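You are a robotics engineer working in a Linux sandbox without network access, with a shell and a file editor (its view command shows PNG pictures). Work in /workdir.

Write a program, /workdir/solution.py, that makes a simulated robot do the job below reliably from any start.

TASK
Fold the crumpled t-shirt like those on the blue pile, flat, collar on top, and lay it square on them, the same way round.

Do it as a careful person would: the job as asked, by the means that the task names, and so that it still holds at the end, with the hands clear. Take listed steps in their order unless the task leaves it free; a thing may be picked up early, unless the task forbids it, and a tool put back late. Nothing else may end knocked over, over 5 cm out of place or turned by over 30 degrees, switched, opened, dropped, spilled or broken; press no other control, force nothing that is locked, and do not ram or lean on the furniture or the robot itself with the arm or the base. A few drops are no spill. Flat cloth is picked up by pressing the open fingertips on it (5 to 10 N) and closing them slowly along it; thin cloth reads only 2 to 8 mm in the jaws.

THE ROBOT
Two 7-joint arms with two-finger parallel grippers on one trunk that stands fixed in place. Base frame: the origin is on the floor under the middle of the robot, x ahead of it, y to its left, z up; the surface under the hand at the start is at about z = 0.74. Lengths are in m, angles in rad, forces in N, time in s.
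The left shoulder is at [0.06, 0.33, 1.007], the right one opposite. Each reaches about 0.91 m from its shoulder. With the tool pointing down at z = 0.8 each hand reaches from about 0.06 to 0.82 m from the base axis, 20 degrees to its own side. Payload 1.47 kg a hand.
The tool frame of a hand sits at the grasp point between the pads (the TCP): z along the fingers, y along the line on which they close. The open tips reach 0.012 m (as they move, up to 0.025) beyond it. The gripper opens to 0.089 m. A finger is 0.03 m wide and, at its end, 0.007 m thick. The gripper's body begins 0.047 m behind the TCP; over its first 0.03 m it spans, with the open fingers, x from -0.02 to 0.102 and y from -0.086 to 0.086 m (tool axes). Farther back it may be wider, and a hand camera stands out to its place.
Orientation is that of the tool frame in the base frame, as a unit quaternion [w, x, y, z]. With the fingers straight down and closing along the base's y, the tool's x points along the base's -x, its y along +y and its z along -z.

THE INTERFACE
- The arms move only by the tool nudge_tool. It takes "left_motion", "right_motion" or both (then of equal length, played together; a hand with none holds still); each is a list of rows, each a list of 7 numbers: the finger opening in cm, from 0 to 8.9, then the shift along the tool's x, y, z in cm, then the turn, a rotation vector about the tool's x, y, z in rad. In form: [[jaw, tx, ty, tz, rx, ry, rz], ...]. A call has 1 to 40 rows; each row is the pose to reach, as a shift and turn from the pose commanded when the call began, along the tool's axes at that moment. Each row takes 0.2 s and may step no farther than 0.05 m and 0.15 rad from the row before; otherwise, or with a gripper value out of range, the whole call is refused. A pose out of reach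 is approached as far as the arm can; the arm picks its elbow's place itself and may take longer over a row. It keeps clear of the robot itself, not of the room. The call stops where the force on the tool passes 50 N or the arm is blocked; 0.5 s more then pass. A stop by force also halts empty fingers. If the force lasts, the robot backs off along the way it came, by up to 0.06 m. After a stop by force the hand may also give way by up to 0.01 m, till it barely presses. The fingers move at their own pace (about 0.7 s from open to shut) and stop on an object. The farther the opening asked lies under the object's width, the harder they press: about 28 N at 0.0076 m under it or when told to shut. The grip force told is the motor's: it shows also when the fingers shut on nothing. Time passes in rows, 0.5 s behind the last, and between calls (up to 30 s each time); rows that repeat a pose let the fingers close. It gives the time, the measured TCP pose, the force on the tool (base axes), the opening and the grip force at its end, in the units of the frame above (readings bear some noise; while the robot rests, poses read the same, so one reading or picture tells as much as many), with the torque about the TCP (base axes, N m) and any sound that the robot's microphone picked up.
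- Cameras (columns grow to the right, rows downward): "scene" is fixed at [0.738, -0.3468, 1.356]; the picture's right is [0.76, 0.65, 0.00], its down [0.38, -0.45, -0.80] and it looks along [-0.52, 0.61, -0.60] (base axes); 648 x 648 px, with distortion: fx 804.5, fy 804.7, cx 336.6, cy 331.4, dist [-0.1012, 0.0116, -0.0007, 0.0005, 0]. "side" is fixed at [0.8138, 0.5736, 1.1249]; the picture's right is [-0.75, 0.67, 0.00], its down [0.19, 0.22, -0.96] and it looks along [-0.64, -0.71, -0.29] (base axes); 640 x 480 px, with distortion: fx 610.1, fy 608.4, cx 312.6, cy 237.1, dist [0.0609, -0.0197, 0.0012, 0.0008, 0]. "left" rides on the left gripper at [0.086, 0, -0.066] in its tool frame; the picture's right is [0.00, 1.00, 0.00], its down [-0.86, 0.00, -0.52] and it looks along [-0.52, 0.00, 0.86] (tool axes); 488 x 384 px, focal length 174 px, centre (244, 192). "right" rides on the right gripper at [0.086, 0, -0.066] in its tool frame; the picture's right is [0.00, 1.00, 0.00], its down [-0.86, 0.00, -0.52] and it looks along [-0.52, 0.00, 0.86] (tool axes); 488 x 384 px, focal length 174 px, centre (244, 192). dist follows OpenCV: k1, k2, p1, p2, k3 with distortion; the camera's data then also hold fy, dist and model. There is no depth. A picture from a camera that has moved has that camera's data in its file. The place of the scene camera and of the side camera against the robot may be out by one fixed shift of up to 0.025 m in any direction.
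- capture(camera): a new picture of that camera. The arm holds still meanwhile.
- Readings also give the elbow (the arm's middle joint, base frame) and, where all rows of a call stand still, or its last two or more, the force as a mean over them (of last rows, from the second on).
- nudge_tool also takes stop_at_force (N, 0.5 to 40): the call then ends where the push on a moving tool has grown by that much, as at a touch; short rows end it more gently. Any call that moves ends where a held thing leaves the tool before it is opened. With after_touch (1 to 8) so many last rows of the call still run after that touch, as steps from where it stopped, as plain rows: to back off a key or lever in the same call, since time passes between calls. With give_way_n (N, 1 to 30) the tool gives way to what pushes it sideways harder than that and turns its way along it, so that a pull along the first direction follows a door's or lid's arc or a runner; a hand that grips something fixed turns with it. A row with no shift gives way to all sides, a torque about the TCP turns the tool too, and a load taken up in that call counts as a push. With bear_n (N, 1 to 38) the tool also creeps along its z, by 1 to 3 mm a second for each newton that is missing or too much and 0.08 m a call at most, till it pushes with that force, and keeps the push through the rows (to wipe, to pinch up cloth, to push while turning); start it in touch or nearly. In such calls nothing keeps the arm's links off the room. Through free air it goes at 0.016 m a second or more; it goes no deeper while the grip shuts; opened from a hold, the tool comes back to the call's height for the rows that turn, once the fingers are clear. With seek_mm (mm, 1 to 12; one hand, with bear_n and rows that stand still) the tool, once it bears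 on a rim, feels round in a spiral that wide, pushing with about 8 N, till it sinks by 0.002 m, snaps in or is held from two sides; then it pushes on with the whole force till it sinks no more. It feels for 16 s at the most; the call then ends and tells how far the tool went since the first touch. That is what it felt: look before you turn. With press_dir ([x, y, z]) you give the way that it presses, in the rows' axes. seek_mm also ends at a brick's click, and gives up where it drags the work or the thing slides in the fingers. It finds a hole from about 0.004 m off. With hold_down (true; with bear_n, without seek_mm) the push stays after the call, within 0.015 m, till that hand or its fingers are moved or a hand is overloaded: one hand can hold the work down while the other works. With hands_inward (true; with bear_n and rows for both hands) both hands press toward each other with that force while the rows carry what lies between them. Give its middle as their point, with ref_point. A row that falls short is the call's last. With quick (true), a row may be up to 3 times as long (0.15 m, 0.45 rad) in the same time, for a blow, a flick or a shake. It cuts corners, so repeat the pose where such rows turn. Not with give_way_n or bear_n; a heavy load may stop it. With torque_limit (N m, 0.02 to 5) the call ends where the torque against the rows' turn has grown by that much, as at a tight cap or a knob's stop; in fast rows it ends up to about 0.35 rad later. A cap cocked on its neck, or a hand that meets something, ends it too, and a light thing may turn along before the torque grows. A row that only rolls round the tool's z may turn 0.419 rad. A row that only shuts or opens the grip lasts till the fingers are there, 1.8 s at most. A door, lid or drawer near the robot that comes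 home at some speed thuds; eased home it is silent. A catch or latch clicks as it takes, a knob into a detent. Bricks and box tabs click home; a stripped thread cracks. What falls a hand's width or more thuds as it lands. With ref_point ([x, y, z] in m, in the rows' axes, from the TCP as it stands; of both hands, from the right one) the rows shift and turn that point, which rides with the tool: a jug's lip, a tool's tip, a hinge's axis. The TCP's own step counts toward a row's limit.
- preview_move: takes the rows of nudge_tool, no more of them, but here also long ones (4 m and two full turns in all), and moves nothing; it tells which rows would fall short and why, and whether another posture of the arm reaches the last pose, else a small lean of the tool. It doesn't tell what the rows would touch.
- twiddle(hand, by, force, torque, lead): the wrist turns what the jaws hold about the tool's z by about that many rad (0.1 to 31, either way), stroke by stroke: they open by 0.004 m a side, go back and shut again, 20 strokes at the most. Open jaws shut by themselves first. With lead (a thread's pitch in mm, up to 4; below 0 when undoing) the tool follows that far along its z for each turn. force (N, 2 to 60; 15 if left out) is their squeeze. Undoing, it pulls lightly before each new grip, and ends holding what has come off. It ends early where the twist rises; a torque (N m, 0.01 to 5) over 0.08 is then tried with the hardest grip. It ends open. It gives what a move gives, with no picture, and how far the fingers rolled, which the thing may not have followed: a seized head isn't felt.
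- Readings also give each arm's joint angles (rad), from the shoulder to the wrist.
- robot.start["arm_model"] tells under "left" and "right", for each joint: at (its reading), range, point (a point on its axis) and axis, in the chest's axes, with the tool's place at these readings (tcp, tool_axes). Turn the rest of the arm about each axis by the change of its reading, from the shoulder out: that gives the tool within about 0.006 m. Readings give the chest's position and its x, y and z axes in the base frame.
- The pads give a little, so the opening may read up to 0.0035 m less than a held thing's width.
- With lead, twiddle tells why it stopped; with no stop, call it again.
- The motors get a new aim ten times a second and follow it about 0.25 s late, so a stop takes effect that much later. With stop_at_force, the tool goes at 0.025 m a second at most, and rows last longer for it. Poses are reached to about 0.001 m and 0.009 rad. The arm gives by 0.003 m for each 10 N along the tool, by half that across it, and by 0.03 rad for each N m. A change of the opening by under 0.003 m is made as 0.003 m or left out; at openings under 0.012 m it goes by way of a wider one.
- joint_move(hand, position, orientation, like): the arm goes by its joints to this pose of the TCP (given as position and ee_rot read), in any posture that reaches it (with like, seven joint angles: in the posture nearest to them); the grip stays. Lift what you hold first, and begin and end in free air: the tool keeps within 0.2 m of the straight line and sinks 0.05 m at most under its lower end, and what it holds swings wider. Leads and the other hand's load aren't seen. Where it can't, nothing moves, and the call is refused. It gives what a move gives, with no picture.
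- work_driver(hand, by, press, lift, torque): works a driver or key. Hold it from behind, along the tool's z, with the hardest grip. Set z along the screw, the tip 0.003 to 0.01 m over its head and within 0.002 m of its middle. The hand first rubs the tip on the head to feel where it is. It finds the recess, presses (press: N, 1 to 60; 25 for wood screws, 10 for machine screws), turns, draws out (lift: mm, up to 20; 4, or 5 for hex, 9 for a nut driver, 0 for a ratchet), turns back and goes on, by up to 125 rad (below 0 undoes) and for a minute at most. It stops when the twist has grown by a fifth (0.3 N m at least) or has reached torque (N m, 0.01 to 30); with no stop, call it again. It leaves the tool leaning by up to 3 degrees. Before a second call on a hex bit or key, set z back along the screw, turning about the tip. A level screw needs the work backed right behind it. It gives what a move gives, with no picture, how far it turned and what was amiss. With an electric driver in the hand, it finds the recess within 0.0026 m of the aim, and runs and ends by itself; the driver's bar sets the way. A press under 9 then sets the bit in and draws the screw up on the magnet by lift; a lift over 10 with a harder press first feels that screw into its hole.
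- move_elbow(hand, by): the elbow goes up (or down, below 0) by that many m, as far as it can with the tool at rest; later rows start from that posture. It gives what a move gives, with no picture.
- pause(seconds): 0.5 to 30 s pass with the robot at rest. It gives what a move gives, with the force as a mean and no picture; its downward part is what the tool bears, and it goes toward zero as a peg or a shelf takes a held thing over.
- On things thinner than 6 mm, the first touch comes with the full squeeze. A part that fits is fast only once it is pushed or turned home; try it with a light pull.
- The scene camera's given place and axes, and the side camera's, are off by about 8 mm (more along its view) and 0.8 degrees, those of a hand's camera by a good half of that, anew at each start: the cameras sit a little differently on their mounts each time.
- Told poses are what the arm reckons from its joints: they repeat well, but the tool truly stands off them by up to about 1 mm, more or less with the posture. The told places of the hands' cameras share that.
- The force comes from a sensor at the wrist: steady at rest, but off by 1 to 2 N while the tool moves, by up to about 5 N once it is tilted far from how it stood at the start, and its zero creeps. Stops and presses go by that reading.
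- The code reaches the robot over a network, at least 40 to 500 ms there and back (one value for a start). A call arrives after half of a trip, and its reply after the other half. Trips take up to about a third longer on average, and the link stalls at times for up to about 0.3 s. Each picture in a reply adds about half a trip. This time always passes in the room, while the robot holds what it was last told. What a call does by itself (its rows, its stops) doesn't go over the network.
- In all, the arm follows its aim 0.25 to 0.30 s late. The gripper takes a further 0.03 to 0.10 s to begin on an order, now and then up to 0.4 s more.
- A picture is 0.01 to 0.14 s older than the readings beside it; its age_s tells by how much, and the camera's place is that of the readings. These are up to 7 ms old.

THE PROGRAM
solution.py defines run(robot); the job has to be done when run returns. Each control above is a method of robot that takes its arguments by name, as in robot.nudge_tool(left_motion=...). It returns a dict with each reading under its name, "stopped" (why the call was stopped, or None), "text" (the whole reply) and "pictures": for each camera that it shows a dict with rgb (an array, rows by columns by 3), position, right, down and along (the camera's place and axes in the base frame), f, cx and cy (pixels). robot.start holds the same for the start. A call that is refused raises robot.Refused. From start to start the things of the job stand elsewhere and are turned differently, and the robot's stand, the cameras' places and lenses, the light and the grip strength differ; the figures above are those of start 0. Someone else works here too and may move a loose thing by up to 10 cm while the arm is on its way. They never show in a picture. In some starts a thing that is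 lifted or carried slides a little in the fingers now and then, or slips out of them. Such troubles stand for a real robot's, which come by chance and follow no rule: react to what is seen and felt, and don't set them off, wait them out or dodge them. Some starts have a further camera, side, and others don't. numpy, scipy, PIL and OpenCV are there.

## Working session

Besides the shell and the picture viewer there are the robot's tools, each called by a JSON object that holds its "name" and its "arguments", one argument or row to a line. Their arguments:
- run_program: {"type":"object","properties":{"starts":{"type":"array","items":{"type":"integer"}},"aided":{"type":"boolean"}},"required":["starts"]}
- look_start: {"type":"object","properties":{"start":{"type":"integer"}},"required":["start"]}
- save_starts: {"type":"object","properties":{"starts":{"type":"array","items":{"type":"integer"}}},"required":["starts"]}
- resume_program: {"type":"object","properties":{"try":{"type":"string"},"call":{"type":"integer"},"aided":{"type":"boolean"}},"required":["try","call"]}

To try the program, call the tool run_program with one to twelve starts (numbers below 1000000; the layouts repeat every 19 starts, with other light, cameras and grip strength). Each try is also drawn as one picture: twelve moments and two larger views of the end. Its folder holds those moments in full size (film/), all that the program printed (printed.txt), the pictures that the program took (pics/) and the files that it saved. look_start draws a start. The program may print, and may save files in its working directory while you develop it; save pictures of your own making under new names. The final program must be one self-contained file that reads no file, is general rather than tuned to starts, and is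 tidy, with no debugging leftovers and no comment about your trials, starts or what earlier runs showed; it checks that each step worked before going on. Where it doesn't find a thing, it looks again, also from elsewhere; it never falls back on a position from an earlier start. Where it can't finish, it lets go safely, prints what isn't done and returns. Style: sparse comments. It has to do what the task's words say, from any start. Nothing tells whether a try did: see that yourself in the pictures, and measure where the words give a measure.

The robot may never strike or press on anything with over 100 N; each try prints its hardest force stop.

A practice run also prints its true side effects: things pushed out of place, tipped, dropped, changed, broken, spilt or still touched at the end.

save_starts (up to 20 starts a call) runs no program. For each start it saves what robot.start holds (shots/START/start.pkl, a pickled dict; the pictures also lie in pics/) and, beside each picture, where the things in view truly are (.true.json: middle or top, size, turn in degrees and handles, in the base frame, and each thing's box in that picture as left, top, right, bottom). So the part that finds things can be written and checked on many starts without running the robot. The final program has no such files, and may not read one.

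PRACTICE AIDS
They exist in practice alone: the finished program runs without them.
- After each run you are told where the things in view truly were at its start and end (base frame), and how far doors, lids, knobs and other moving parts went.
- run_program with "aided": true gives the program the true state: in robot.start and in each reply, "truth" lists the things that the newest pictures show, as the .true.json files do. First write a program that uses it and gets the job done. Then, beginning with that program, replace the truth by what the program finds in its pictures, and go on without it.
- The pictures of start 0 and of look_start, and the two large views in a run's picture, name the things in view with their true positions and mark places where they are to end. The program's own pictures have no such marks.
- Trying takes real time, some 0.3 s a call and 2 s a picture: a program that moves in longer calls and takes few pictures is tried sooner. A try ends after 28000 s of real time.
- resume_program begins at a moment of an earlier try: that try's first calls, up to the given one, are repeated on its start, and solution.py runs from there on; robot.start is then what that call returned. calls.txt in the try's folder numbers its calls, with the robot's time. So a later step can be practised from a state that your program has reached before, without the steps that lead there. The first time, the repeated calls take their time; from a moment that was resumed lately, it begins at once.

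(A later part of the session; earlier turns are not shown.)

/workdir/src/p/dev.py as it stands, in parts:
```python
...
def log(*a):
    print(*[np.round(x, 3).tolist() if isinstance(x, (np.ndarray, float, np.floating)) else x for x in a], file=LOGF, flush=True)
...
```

{"name": "run_program", "arguments": {
  "starts": [1140,1176,1187,1213,1220,1236,1259,1287,1298,1313,1348,1356],
  "aided": true
}}

```text
start 1140: the program ran to its end; ended at 250 s after 100 calls; force stops 0; side effects: none; picture: runs/016_start1140/film.png
truly, at the start (base frame, m): blue t-shirt middle [0.582, 0.138, 0.787], its own corners (two of the hem, then the upper outer ends) [[0.658, 0.099, 0.741], [0.638, 0.146, 0.741], [0.549, 0.258, 0.741], [0.653, 0.21, 0.741]], the middle of its top edge [0.602, 0.145, 0.838], 12% lying open
truly, at the end (base frame, m): blue t-shirt middle [0.467, -0.378, 0.791], its own corners (two of the hem, then the upper outer ends) [[0.473, -0.441, 0.781], [0.345, -0.281, 0.751], [0.548, -0.354, 0.802], [0.546, -0.425, 0.78]], the middle of its top edge [0.706, -0.402, 0.781], 32% lying open; folded blue t-shirt middle [0.551, -0.373, 0.769], turned -90.0 degrees; folded blue t-shirt middle [0.566, -0.376, 0.749], turned -91.0 degrees

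start 1176: the program ran to its end; ended at 204 s after 98 calls; force stops 0; side effects: shirt pile was pushed out of place; picture: runs/016_start1176/film.png
truly, at the start (base frame, m): blue t-shirt middle [0.349, 0.5, 0.787], its own corners (two of the hem, then the upper outer ends) [[0.401, 0.433, 0.741], [0.403, 0.485, 0.741], [0.369, 0.623, 0.741], [0.443, 0.536, 0.741]], the middle of its top edge [0.37, 0.499, 0.838], 12% lying open; folded blue t-shirt middle [0.404, -0.024, 0.769], turned -89.0 degrees; folded blue t-shirt middle [0.421, -0.019, 0.749], turned -91.0 degrees
truly, at the end (base frame, m): blue t-shirt middle [0.41, 0.287, 0.795], its own corners (two of the hem, then the upper outer ends) [[0.438, 0.354, 0.742], [0.442, 0.228, 0.744], [0.349, 0.197, 0.822], [0.415, 0.393, 0.755]], the middle of its top edge [0.349, 0.331, 0.845], 11% lying open; folded blue t-shirt middle [0.407, -0.193, 0.769], turned -89.0 degrees

start 1187: the program ran to its end; ended at 268 s after 106 calls; force stops 0; side effects: shirt pile was pushed out of place; picture: runs/016_start1187/film.png
truly, at the start (base frame, m): blue t-shirt middle [0.436, -0.358, 0.787], its own corners (two of the hem, then the upper outer ends) [[0.517, -0.383, 0.741], [0.489, -0.34, 0.741], [0.383, -0.245, 0.741], [0.494, -0.275, 0.741]], the middle of its top edge [0.454, -0.347, 0.838], 12% lying open; folded blue t-shirt middle [0.454, -0.774, 0.769], turned -89.0 degrees; folded blue t-shirt middle [0.471, -0.769, 0.749], turned -91.0 degrees
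truly, at the end (base frame, m): blue t-shirt middle [0.39, -0.556, 0.784], its own corners (two of the hem, then the upper outer ends) [[0.244, -0.659, 0.751], [0.227, -0.506, 0.715], [0.515, -0.614, 0.789], [0.491, -0.567, 0.786]], the middle of its top edge [0.631, -0.567, 0.786], 33% lying open; folded blue t-shirt middle [0.453, -0.532, 0.769], turned -91.0 degrees; folded blue t-shirt middle [0.467, -0.528, 0.749], turned -91.0 degrees
truly, parts that move: brown kit box lid flap turns from 90 (shut) to 0 (open) degrees: 0 at the start, 0 to 0 on the way, 0 at the end

start 1213: the program ran to its end; ended at 270 s after 102 calls; force stops 0; side effects: shirt pile was pushed out of place; lab shirt is still touched; picture: runs/016_start1213/film.png
truly, at the start (base frame, m): blue t-shirt middle [0.448, -0.16, 0.787], its own corners (two of the hem, then the upper outer ends) [[0.512, -0.216, 0.741], [0.504, -0.165, 0.741], [0.445, -0.035, 0.741], [0.534, -0.107, 0.741]], the middle of its top edge [0.469, -0.157, 0.838], 12% lying open; folded blue t-shirt middle [0.404, -0.674, 0.769], turned -89.0 degrees
truly, at the end (base frame, m): blue t-shirt middle [0.345, -0.219, 0.794], its own corners (two of the hem, then the upper outer ends) [[0.287, -0.316, 0.783], [0.183, -0.164, 0.745], [0.426, -0.166, 0.81], [0.451, -0.22, 0.78]], the middle of its top edge [0.555, -0.242, 0.781], 31% lying open; folded blue t-shirt middle [0.404, -0.205, 0.769], turned -91.0 degrees; folded blue t-shirt middle [0.419, -0.195, 0.749], turned -91.0 degrees

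start 1220: the program ran to its end; ended at 247 s after 103 calls; force stops 0; side effects: shirt pile was pushed out of place; picture: runs/016_start1220/film.png
truly, at the start (base frame, m): blue t-shirt middle [0.593, -0.148, 0.787], its own corners (two of the hem, then the upper outer ends) [[0.649, -0.212, 0.741], [0.648, -0.16, 0.741], [0.607, -0.024, 0.741], [0.685, -0.107, 0.741]], the middle of its top edge [0.614, -0.148, 0.838], 12% lying open
truly, at the end (base frame, m): blue t-shirt middle [0.52, -0.365, 0.792], its own corners (two of the hem, then the upper outer ends) [[0.612, -0.405, 0.781], [0.639, -0.488, 0.764], [0.547, -0.341, 0.808], [0.604, -0.359, 0.788]], the middle of its top edge [0.714, -0.372, 0.781], 29% lying open; folded blue t-shirt middle [0.553, -0.334, 0.769], turned -91.0 degrees; folded blue t-shirt middle [0.569, -0.326, 0.749], turned -91.0 degrees

start 1236: the program ran to its end; ended at 261 s after 100 calls; force stops 0; side effects: shirt pile was pushed out of place; picture: runs/016_start1236/film.png
truly, at the start (base frame, m): blue t-shirt middle [0.472, 0.232, 0.787], its own corners (two of the hem, then the upper outer ends) [[0.555, 0.217, 0.741], [0.522, 0.257, 0.741], [0.405, 0.338, 0.741], [0.519, 0.322, 0.741]], the middle of its top edge [0.488, 0.245, 0.838], 12% lying open; folded blue t-shirt middle [0.454, -0.274, 0.769], turned -89.0 degrees; folded blue t-shirt middle [0.471, -0.269, 0.749], turned -91.0 degrees
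truly, at the end (base frame, m): blue t-shirt middle [0.436, -0.236, 0.79], its own corners (two of the hem, then the upper outer ends) [[0.583, -0.155, 0.781], [0.568, -0.284, 0.783], [0.46, -0.2, 0.797], [0.483, -0.253, 0.78]], the middle of its top edge [0.616, -0.256, 0.781], 29% lying open; folded blue t-shirt middle [0.451, -0.217, 0.769], turned -91.0 degrees; folded blue t-shirt middle [0.466, -0.202, 0.749], turned -90.0 degrees

start 1259: the program ran to its end; ended at 227 s after 100 calls; force stops 0; side effects: none; picture: runs/016_start1259/film.png
truly, at the start (base frame, m): blue t-shirt middle [0.592, 0.223, 0.787], its own corners (two of the hem, then the upper outer ends) [[0.675, 0.208, 0.741], [0.642, 0.248, 0.741], [0.526, 0.329, 0.741], [0.639, 0.313, 0.741]], the middle of its top edge [0.608, 0.236, 0.838], 12% lying open; folded blue t-shirt middle [0.554, -0.274, 0.769], turned -89.0 degrees
truly, at the end (base frame, m): blue t-shirt middle [0.509, -0.286, 0.791], its own corners (two of the hem, then the upper outer ends) [[0.614, -0.201, 0.785], [0.581, -0.336, 0.788], [0.567, -0.251, 0.792], [0.591, -0.29, 0.78]], the middle of its top edge [0.702, -0.297, 0.783], 31% lying open; folded blue t-shirt middle [0.55, -0.272, 0.769], turned -91.0 degrees; folded blue t-shirt middle [0.566, -0.27, 0.749], turned -91.0 degrees

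start 1287: the program ran to its end; ended at 271 s after 117 calls; force stops 0; side effects: shirt pile was pushed out of place; picture: runs/016_start1287/film.png
truly, at the start (base frame, m): blue t-shirt middle [0.516, -0.257, 0.787], its own corners (two of the hem, then the upper outer ends) [[0.589, -0.3, 0.741], [0.572, -0.252, 0.741], [0.491, -0.134, 0.741], [0.591, -0.189, 0.741]], the middle of its top edge [0.536, -0.25, 0.838], 12% lying open; folded blue t-shirt middle [0.504, -0.674, 0.769], turned -89.0 degrees
truly, at the end (base frame, m): blue t-shirt middle [0.486, -0.297, 0.793], its own corners (two of the hem, then the upper outer ends) [[0.625, -0.2, 0.781], [0.617, -0.342, 0.781], [0.504, -0.25, 0.799], [0.531, -0.307, 0.78]], the middle of its top edge [0.654, -0.331, 0.784], 28% lying open; folded blue t-shirt middle [0.503, -0.277, 0.769], turned -91.0 degrees; folded blue t-shirt middle [0.518, -0.268, 0.749], turned -90.0 degrees

start 1298: the program ran to its end; ended at 232 s after 110 calls; force stops 0; side effects: none; picture: runs/016_start1298/film.png
truly, at the start (base frame, m): blue t-shirt middle [0.447, -0.18, 0.787], its own corners (two of the hem, then the upper outer ends) [[0.511, -0.236, 0.741], [0.503, -0.185, 0.741], [0.444, -0.055, 0.741], [0.533, -0.127, 0.741]], the middle of its top edge [0.468, -0.177, 0.838], 12% lying open
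truly, at the end (base frame, m): blue t-shirt middle [0.69, -0.074, 0.753], its own corners (two of the hem, then the upper outer ends) [[0.509, 0.124, 0.752], [0.788, 0.314, 0.742], [0.478, -0.11, 0.743], [0.714, -0.33, 0.751]], the middle of its top edge [0.693, -0.299, 0.746], 47% lying open; folded blue t-shirt middle [0.504, -0.624, 0.769], turned -89.0 degrees; folded blue t-shirt middle [0.521, -0.619, 0.749], turned -91.0 degrees

start 1313: the program ran to its end; ended at 234 s after 104 calls; force stops 0; side effects: shirt pile was pushed out of place; picture: runs/016_start1313/film.png
truly, at the start (base frame, m): blue t-shirt middle [0.397, -0.071, 0.787], its own corners (two of the hem, then the upper outer ends) [[0.468, -0.117, 0.741], [0.453, -0.068, 0.741], [0.377, 0.053, 0.741], [0.475, -0.006, 0.741]], the middle of its top edge [0.417, -0.065, 0.838], 12% lying open; folded blue t-shirt middle [0.404, -0.524, 0.769], turned -89.0 degrees; folded blue t-shirt middle [0.421, -0.519, 0.749], turned -91.0 degrees
truly, at the end (base frame, m): blue t-shirt middle [0.327, -0.176, 0.795], its own corners (two of the hem, then the upper outer ends) [[0.294, -0.262, 0.781], [0.245, -0.139, 0.786], [0.427, -0.141, 0.792], [0.412, -0.205, 0.78]], the middle of its top edge [0.549, -0.195, 0.781], 31% lying open; folded blue t-shirt middle [0.404, -0.172, 0.769], turned -91.0 degrees; folded blue t-shirt middle [0.419, -0.154, 0.749], turned -90.0 degrees

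start 1348: the program ran to its end; ended at 239 s after 100 calls; force stops 0; side effects: shirt pile was pushed out of place; picture: runs/016_start1348/film.png
truly, at the start (base frame, m): blue t-shirt middle [0.462, -0.009, 0.787], its own corners (two of the hem, then the upper outer ends) [[0.507, -0.081, 0.741], [0.514, -0.03, 0.741], [0.496, 0.112, 0.741], [0.56, 0.017, 0.741]], the middle of its top edge [0.483, -0.012, 0.838], 12% lying open
truly, at the end (base frame, m): blue t-shirt middle [0.481, -0.27, 0.791], its own corners (two of the hem, then the upper outer ends) [[0.636, -0.175, 0.781], [0.592, -0.385, 0.788], [0.467, -0.282, 0.792], [0.531, -0.276, 0.78]], the middle of its top edge [0.658, -0.274, 0.782], 29% lying open; folded blue t-shirt middle [0.503, -0.249, 0.769], turned -91.0 degrees; folded blue t-shirt middle [0.519, -0.245, 0.749], turned -91.0 degrees

start 1356: the program ran to its end; ended at 230 s after 104 calls; force stops 0; side effects: shirt pile was pushed out of place; picture: runs/016_start1356/film.png
truly, at the start (base frame, m): blue t-shirt middle [0.48, -0.046, 0.787], its own corners (two of the hem, then the upper outer ends) [[0.551, -0.093, 0.741], [0.536, -0.043, 0.741], [0.461, 0.078, 0.741], [0.558, 0.018, 0.741]], the middle of its top edge [0.5, -0.04, 0.838], 12% lying open
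truly, at the end (base frame, m): blue t-shirt middle [0.432, -0.304, 0.792], its own corners (two of the hem, then the upper outer ends) [[0.543, -0.321, 0.781], [0.577, -0.371, 0.781], [0.463, -0.27, 0.806], [0.483, -0.319, 0.786]], the middle of its top edge [0.607, -0.327, 0.783], 29% lying open; folded blue t-shirt middle [0.455, -0.288, 0.769], turned -91.0 degrees; folded blue t-shirt middle [0.472, -0.283, 0.749], turned -91.0 degrees
```

```bash
cd /workdir; cat > viz/sum.sh <<'E'
for d in /workdir/runs/$1_start*; do echo "== $(basename $d) $(grep variant $d/log.txt)"; grep "HALF\|Trouble:\|Missed:\|Slipped:\|Error\|ERR=\|REFUSED\|NOTE" $d/log.txt | cut -c1-150;  grep -A2 "bear_n" $d/log.txt | awk '/^#/{n=split($5,a,"<"); printf "%s %s ", $1,a[n]} /left|right/{printf "%s ", $10} END{print ""}'; done
E
sh viz/sum.sh 016; python3 viz/tv.py 016 end auto 0 0.27 0.23 0.0014 5 0.79 viz/a.png
```

```text
== 016_start1140 variant 0 True (0.012, 4.0, 6) (5.0, 6)
HALF 0.355 0.123
#23 untangle 0.004 #24 untangle #45 spread 0.005 0.004 #58 halve 0.003 0.003 #80 stack 0.008 0.007 
== 016_start1176 variant 1 False (0.012, 4.0, 6) (5.0, 6)
REFUSED joint_move look_closely<loose_end it found no way there; nothing moved
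     right [0.219, 0.288, 1.18] ERR=0.055 F [0.1, 0.2, -0.5] jaw 0.089 [1.3, 0.3, 0.1, 1.2, -0.3, 1.2, 1.5]
<run_path>.Slipped: stopped in row 3 (left hand): the held thing left the tool; the commanded pose is now the measured one
#31 untangle 0.002 #32 untangle #60 untangle 0.005 #61 untangle #87 spread 0.006 0.005 
== 016_start1187 variant 2 True (0.016, 4.5, 10) (5.0, 6)
HALF 0.364 -0.1
#27 untangle 0.004 #28 untangle #49 spread 0.004 0.004 #62 halve 0.004 0.006 #84 stack 0.006 0.007 
== 016_start1213 variant 3 False (0.016, 4.5, 10) (5.0, 6)
HALF 0.345 0.021
#25 untangle 0.004 #26 untangle #47 spread 0.005 0.005 #60 halve 0.007 0.006 #80 stack 0.006 0.006 
== 016_start1220 variant 4 True (0.012, 4.0, 6) (6.0, 10)
HALF 0.368 -0.027
#25 untangle 0.004 #26 untangle #47 spread 0.003 0.005 #60 halve 0.002 0.003 #81 stack 0.008 0.007 
== 016_start1236 variant 5 False (0.012, 4.0, 6) (6.0, 10)
HALF 0.342 0.018
#23 untangle 0.006 #24 untangle #45 spread 0.007 0.003 #58 halve 0.003 0.005 #78 stack 0.007 0.008 
== 016_start1259 variant 6 True (0.016, 4.5, 10) (6.0, 10)
HALF 0.39 0.041
#23 untangle 0.004 #24 untangle #45 spread 0.002 0.005 #58 halve 0.007 0.006 #78 stack 0.006 0.008 
== 016_start1287 variant 7 False (0.016, 4.5, 10) (6.0, 10)
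<run_path>.Slipped: stopped in row 9 (right hand): the held thing left the tool; the commanded pose is now the measured one
HALF 0.333 0.021
#25 untangle 0.006 #26 untangle #39 untangle 0.006 #40 untangle #61 spread 0.005 0.005 #74 halve 0.006 0.007 #95 stack 0.006 0.004 
== 016_start1298 variant 8 True (0.012, 4.0, 6) (5.0, 12)
<run_path>.Slipped: stopped in row 12 (left hand): the held thing left the tool; the commanded pose is now the measured one
#25 untangle 0.004 #26 untangle #47 spread 0.004 0.002 #60 halve 0.003 0.004 #78 untangle 0.005 #79 untangle 
== 016_start1313 variant 9 False (0.012, 4.0, 6) (5.0, 12)
HALF 0.347 0.015
#25 untangle 0.004 #26 untangle #47 spread 0.005 0.005 #60 halve 0.004 0.004 #82 stack 0.005 0.008 
== 016_start1348 variant 10 True (0.016, 4.5, 10) (5.0, 12)
HALF 0.344 0.071
#23 untangle 0.004 #24 untangle #45 spread 0.003 0.004 #58 halve 0.008 0.005 #78 stack 0.007 0.007 
== 016_start1356 variant 11 False (0.016, 4.5, 10) (5.0, 12)
HALF 0.333 -0.012
#25 untangle 0.005 #26 untangle #47 spread 0.005 0.005 #60 halve 0.008 0.008 #82 stack 0.007 0.006 
```

View /workdir/viz/a.png

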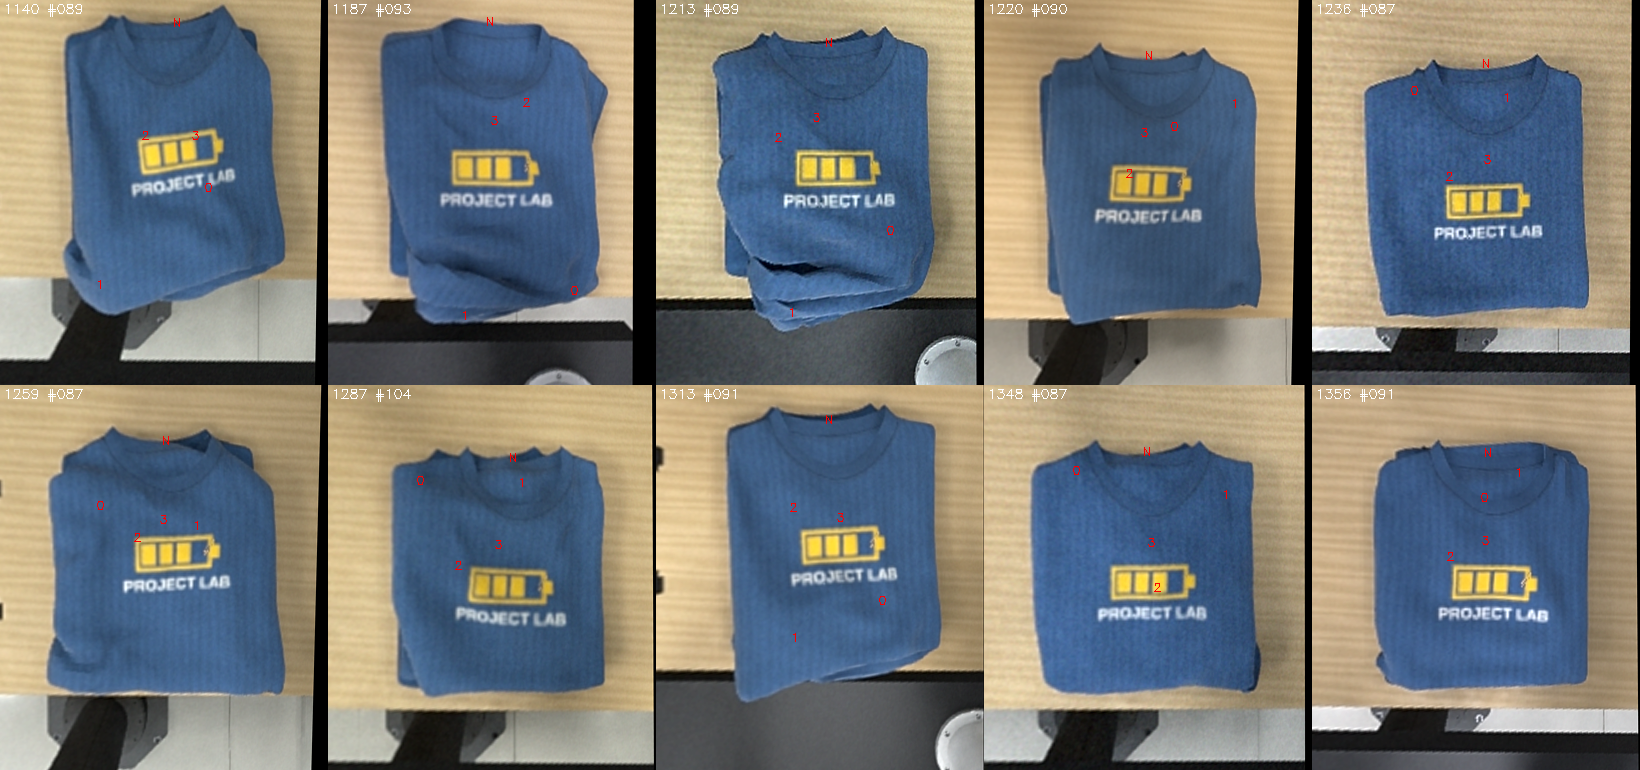

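```bash
cd /workdir; wc -l src/p/*.py; cat src/p/1_base.py
```

```text
  261 src/p/1_base.py
  163 src/p/2_vision.py
   81 src/p/3_shirt.py
   54 src/p/4_carry.py
  435 src/p/5_job.py
   58 src/p/dev.py
   30 src/p/e5.py
   39 src/p/e6.py
   20 src/p/e7.py
   40 src/p/e8.py
 1181 total
"""Folds the crumpled t-shirt and lays it on the pile of folded ones.

The shirt is hung up by two corners and drawn out flat, folded in half over a
line held taut between the hands, and lowered onto the pile in an S that turns
both sides under. The pile is slid to where both hands reach it, and back again.
"""
import cv2
import numpy as np
from scipy.optimize import least_squares
from scipy.spatial import cKDTree
from scipy.spatial.transform import Rotation, Slerp

LEFT, RIGHT = HANDS = ("left", "right")
SIDE = {LEFT: 1.0, RIGHT: -1.0}
OTHER = {LEFT: RIGHT, RIGHT: LEFT}
QUARTER = np.pi / 2
TABLE = 0.74
OPEN = 8.9
CAMERA = np.array([0.086, 0.0, -0.066])


class Trouble(Exception):
    pass


class Slipped(Trouble):
    pass


class Missed(Trouble):
    """A pinch caught nothing; the shirt lies as it did."""


def vec(*values):
    return np.array(values, float)


def at(xy, z):
    return vec(xy[0], xy[1], z)


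def unit(angle):
    return vec(np.cos(angle), np.sin(angle))


def heading(v):
    return float(np.arctan2(v[1], v[0]))


def norm(v):
    return float(np.linalg.norm(v))


def wrap(angle, half=np.pi):
    return (angle + half) % (2 * half) - half


def turn(rotvec):
    return Rotation.from_rotvec(rotvec).as_matrix()


def rotvec(matrix):
    return Rotation.from_matrix(matrix).as_rotvec()


def tool(yaw=0.0, tilt=0.0):
    """Fingers down, the camera towards yaw; tilt swings the fingers that way too."""
    return turn([0, 0, yaw]) @ turn([0, -tilt, 0]) @ np.diag([1.0, -1.0, -1.0])


class Frame:
    """A place and a heading on the table."""

    def __init__(self, origin, angle):
        self.origin, self.angle = np.array(origin[:2], float), float(angle)
        self.axes = np.array([unit(angle), unit(angle + QUARTER)])

    def __call__(self, *point):
        return self.world(vec(*point))

    def world(self, points):
        return self.origin + points @ self.axes

    def local(self, points):
        return (points - self.origin) @ self.axes.T


class Arm:
    HAND, WRIST_OFFSET = 0.247, 0.076
    NEAREST, FARTHEST = 0.205, 0.61

    def __init__(self, start, hand):
        model, chest = start["arm_model"][hand], np.array(start["chest position"])
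        self.at, self.limits = np.array(model["at"]), np.array(model["range"])
        self.points, self.axes = np.array(model["point"]) + chest, np.array(model["axis"])
        self.axes /= np.linalg.norm(self.axes, axis=1)[:, None]
        self.tcp, self.tool = np.array(model["tcp"]) + chest, np.array(model["tool_axes"]).T
        self.shoulder = self.points[0]

    def forward(self, joints):
        turns = turn(self.axes * (joints - self.at)[:, None])
        R, shift = np.eye(3), np.zeros(3)
        points, axes = np.empty((7, 3)), np.empty((7, 3))
        for i in range(7):
            points[i], axes[i] = R @ self.points[i] + shift, R @ self.axes[i]
            R = R @ turns[i]
            shift = points[i] - R @ self.points[i]
        return R @ self.tcp + shift, R @ self.tool, points, axes

    def posture(self, p, R, swivel=0.0):
        """Joint angles for a pose, with the elbow up and the wrist bent its usual way."""
        lowest = np.maximum(self.limits[:, 0] + 0.08, (-9, -9, -9, -9, -9, 0.3, -9))
        joints = vec(self.axes[0, 2] * self.bearing(p - self.HAND * R[:, 2]), 0, 0, 1.6, 0, 1, 0)
        for _ in range(40):
            p1, R1, points, axes = self.forward(joints)
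            miss = np.r_[p - p1, 0.3 * rotvec(R @ R1.T)]
            J = np.vstack([np.cross(axes, p1 - points).T, 0.3 * axes.T])
            inverse = J.T @ np.linalg.inv(J @ J.T + (1e-4 + 0.02 * norm(miss)) * np.eye(6))
            step = inverse @ miss - 0.3 * (joints[2] - swivel) * (np.eye(7) - inverse @ J)[:, 2]
            joints = np.clip(joints + step * min(1, 0.5 / (np.abs(step).max() + 1e-9)), lowest, self.limits[:, 1] - 0.08)
        return joints

    def bearing(self, p):
        return heading(p[:2] - self.shoulder[:2])

    def strain(self, p, R):
        """How far the wrist would be outside the range that the arm can give it."""
        wrist = p - self.HAND * R[:, 2] - self.shoulder
        along = wrist @ R[:, 2]
        span = np.hypot(np.sqrt(max(wrist @ wrist - along ** 2, 0)) - self.WRIST_OFFSET, along)
        return max(span - self.FARTHEST, self.NEAREST - span, 0.0)

    def leanings(self, p, R):
        axis = at(unit(self.bearing(p) - QUARTER), 0)
        way = 1 if norm(p - self.HAND * R[:, 2] - self.shoulder) > 0.45 else -1
        return [turn(axis * way * lean) @ R for lean in np.arange(0, 1.9, 0.04)]

    def eased(self, p, R):
        """R, leant by as little as it takes to reach p."""
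        return R if self.strain(p, R) < 0.0005 else min(self.leanings(p, R), key=lambda Q: round(self.strain(p, Q), 3))


class Hands:
    def __init__(self, robot):
        self.robot, self.state = robot, robot.start
        self.arms = {hand: Arm(robot.start, hand) for hand in HANDS}
        self.jaws = {hand: min(OPEN, 100 * self.opening(hand)) for hand in HANDS}
        self.mounts = {hand: np.zeros(6) for hand in HANDS}
        self.wall = -np.inf

    def position(self, hand):
        return np.array(self.state[hand + "_position"], float)

    def rotation(self, hand):
        return Rotation.from_quat(np.roll(self.state[hand + "_ee_rot"], -1)).as_matrix()

    def opening(self, hand):
        return self.state[hand + "_opening"]

    def holds(self, hand):
        return self.jaws[hand] == 0 and self.opening(hand) > 0.0012

    def reached(self, poses, within):
        return all(norm(p - self.position(hand)) < within for hand, (p, _) in poses.items())

    def rows(self, hand, poses):
        p0, R0 = self.position(hand), self.rotation(hand)
        return [[float(jaw), *(100 * R0.T @ (p - p0)).tolist(), *rotvec(R0.T @ R).tolist()]
                for p, R, jaw in poses]

    def play(self, paths, **options):
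        for first in range(0, len(next(iter(paths.values()))), 40):
            part = {hand: poses[first:first + 40] for hand, poses in paths.items()}
            motions = {hand + "_motion": self.rows(hand, poses) for hand, poses in part.items()}
            self.state = self.robot.nudge_tool(**motions, **options)
            self.jaws.update({hand: poses[-1][2] for hand, poses in part.items()})
            why = self.state["stopped"]
            if why and "left the tool" in why:
                raise Slipped(why)
            if why and "stop_at_force" not in options:
                raise Trouble(why)
            if why:
                return

    def follow(self, ways, step=0.045, jaw=None, **options):
        """Takes each hand through its list of poses, in step with the other."""
        if step > 0.05:
            options["quick"] = True
        for _ in range(2):
            try:
                return self.play(self.paths(ways, step, jaw), **options)
            except Slipped:
                if 0 in self.jaws.values():
                    raise
                ways = {hand: way[-1:] for hand, way in ways.items()}
        raise Trouble("something clings to the fingers")

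    def paths(self, ways, step, jaw):
        points = {h: np.array([self.position(h)] + [p for p, _ in way]) for h, way in ways.items()}
        turns = {h: Rotation.from_matrix([self.rotation(h)] + [R for _, R in way])
                 for h, way in ways.items()}
        costs = [np.maximum(np.linalg.norm(np.diff(points[h], axis=0), axis=1) / step,
                            (turns[h][:-1].inv() * turns[h][1:]).magnitude() / max(3 * step, 0.1))
                 for h in ways]
        knots = np.r_[0, np.cumsum(np.max(costs, axis=0) + 1e-3)]
        times = np.linspace(0, knots[-1], int(np.ceil(knots[-1])) + 1)[1:]
        paths = {}
        for h in ways:
            places = np.array([np.interp(times, knots, column) for column in points[h].T]).T
            width = self.jaws[h] if jaw is None else jaw
            paths[h] = [(p, R, width) for p, R in zip(places, Slerp(knots, turns[h])(times).as_matrix())]
        return paths

    def go(self, goals, step=0.11, **options):
        ways = {}
        for hand, (p, R) in goals.items():
            p0, R0 = self.position(hand), self.rotation(hand)
            ways[hand] = [self.pose(hand, p0 + u * (p - p0), R0 @ turn(u * rotvec(R0.T @ R)))
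                          for u in np.arange(1, 8) / 8] + [(p, R)]
        self.follow(ways, step, **options)

    def pose(self, hand, p, R):
        return p, self.arms[hand].eased(p, R)

    def travel(self, hand, p, R):
        """Goes through free air by the joints, so that the arm arrives in its usual posture."""
        if norm(p - self.position(hand)) + norm(R - self.rotation(hand)) < 0.03:
            return
        arm = self.arms[hand]
        for swivel in (0.0, 0.4, 0.8, 1.2):
            like = arm.posture(p, R, swivel)
            if arm.forward(like)[2][3, 1] > min(self.wall + 0.1, arm.shoulder[1] - 0.01):
                break
        quaternion = np.roll(Rotation.from_matrix(R).as_quat(), 1)
        try:
            self.state = self.robot.joint_move(hand=hand, position=p.tolist(),
                                               orientation=quaternion.tolist(), like=like.tolist())
        except self.robot.Refused:
            self.go({hand: (p, R)})
        if self.state["stopped"]:
            raise Trouble(self.state["stopped"])

    def grip(self, hands, *widths, **options):
        self.play({h: [(self.position(h), self.rotation(h), w) for w in widths] for h in hands}, **options)

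    def wait(self, seconds):
        self.state = self.robot.pause(seconds=seconds)

    def view(self, hand, pose=None):
        if pose:
            self.travel(hand, *pose)
        return View(self.robot.capture(camera=hand)["pictures"][hand], self.mounts[hand])

    def aim(self, hand, target, distance, R):
        """A pose that has the target in the middle of the picture's part above the fingers."""
        arm = self.arms[hand]
        poses = [(target - Q @ (distance * vec(-0.17, 0, 0.985) + CAMERA), Q)
                 for Q in arm.leanings(at(target, target[2] + distance), R)]
        return min(poses, key=lambda pose: round(arm.strain(*pose), 3))
```

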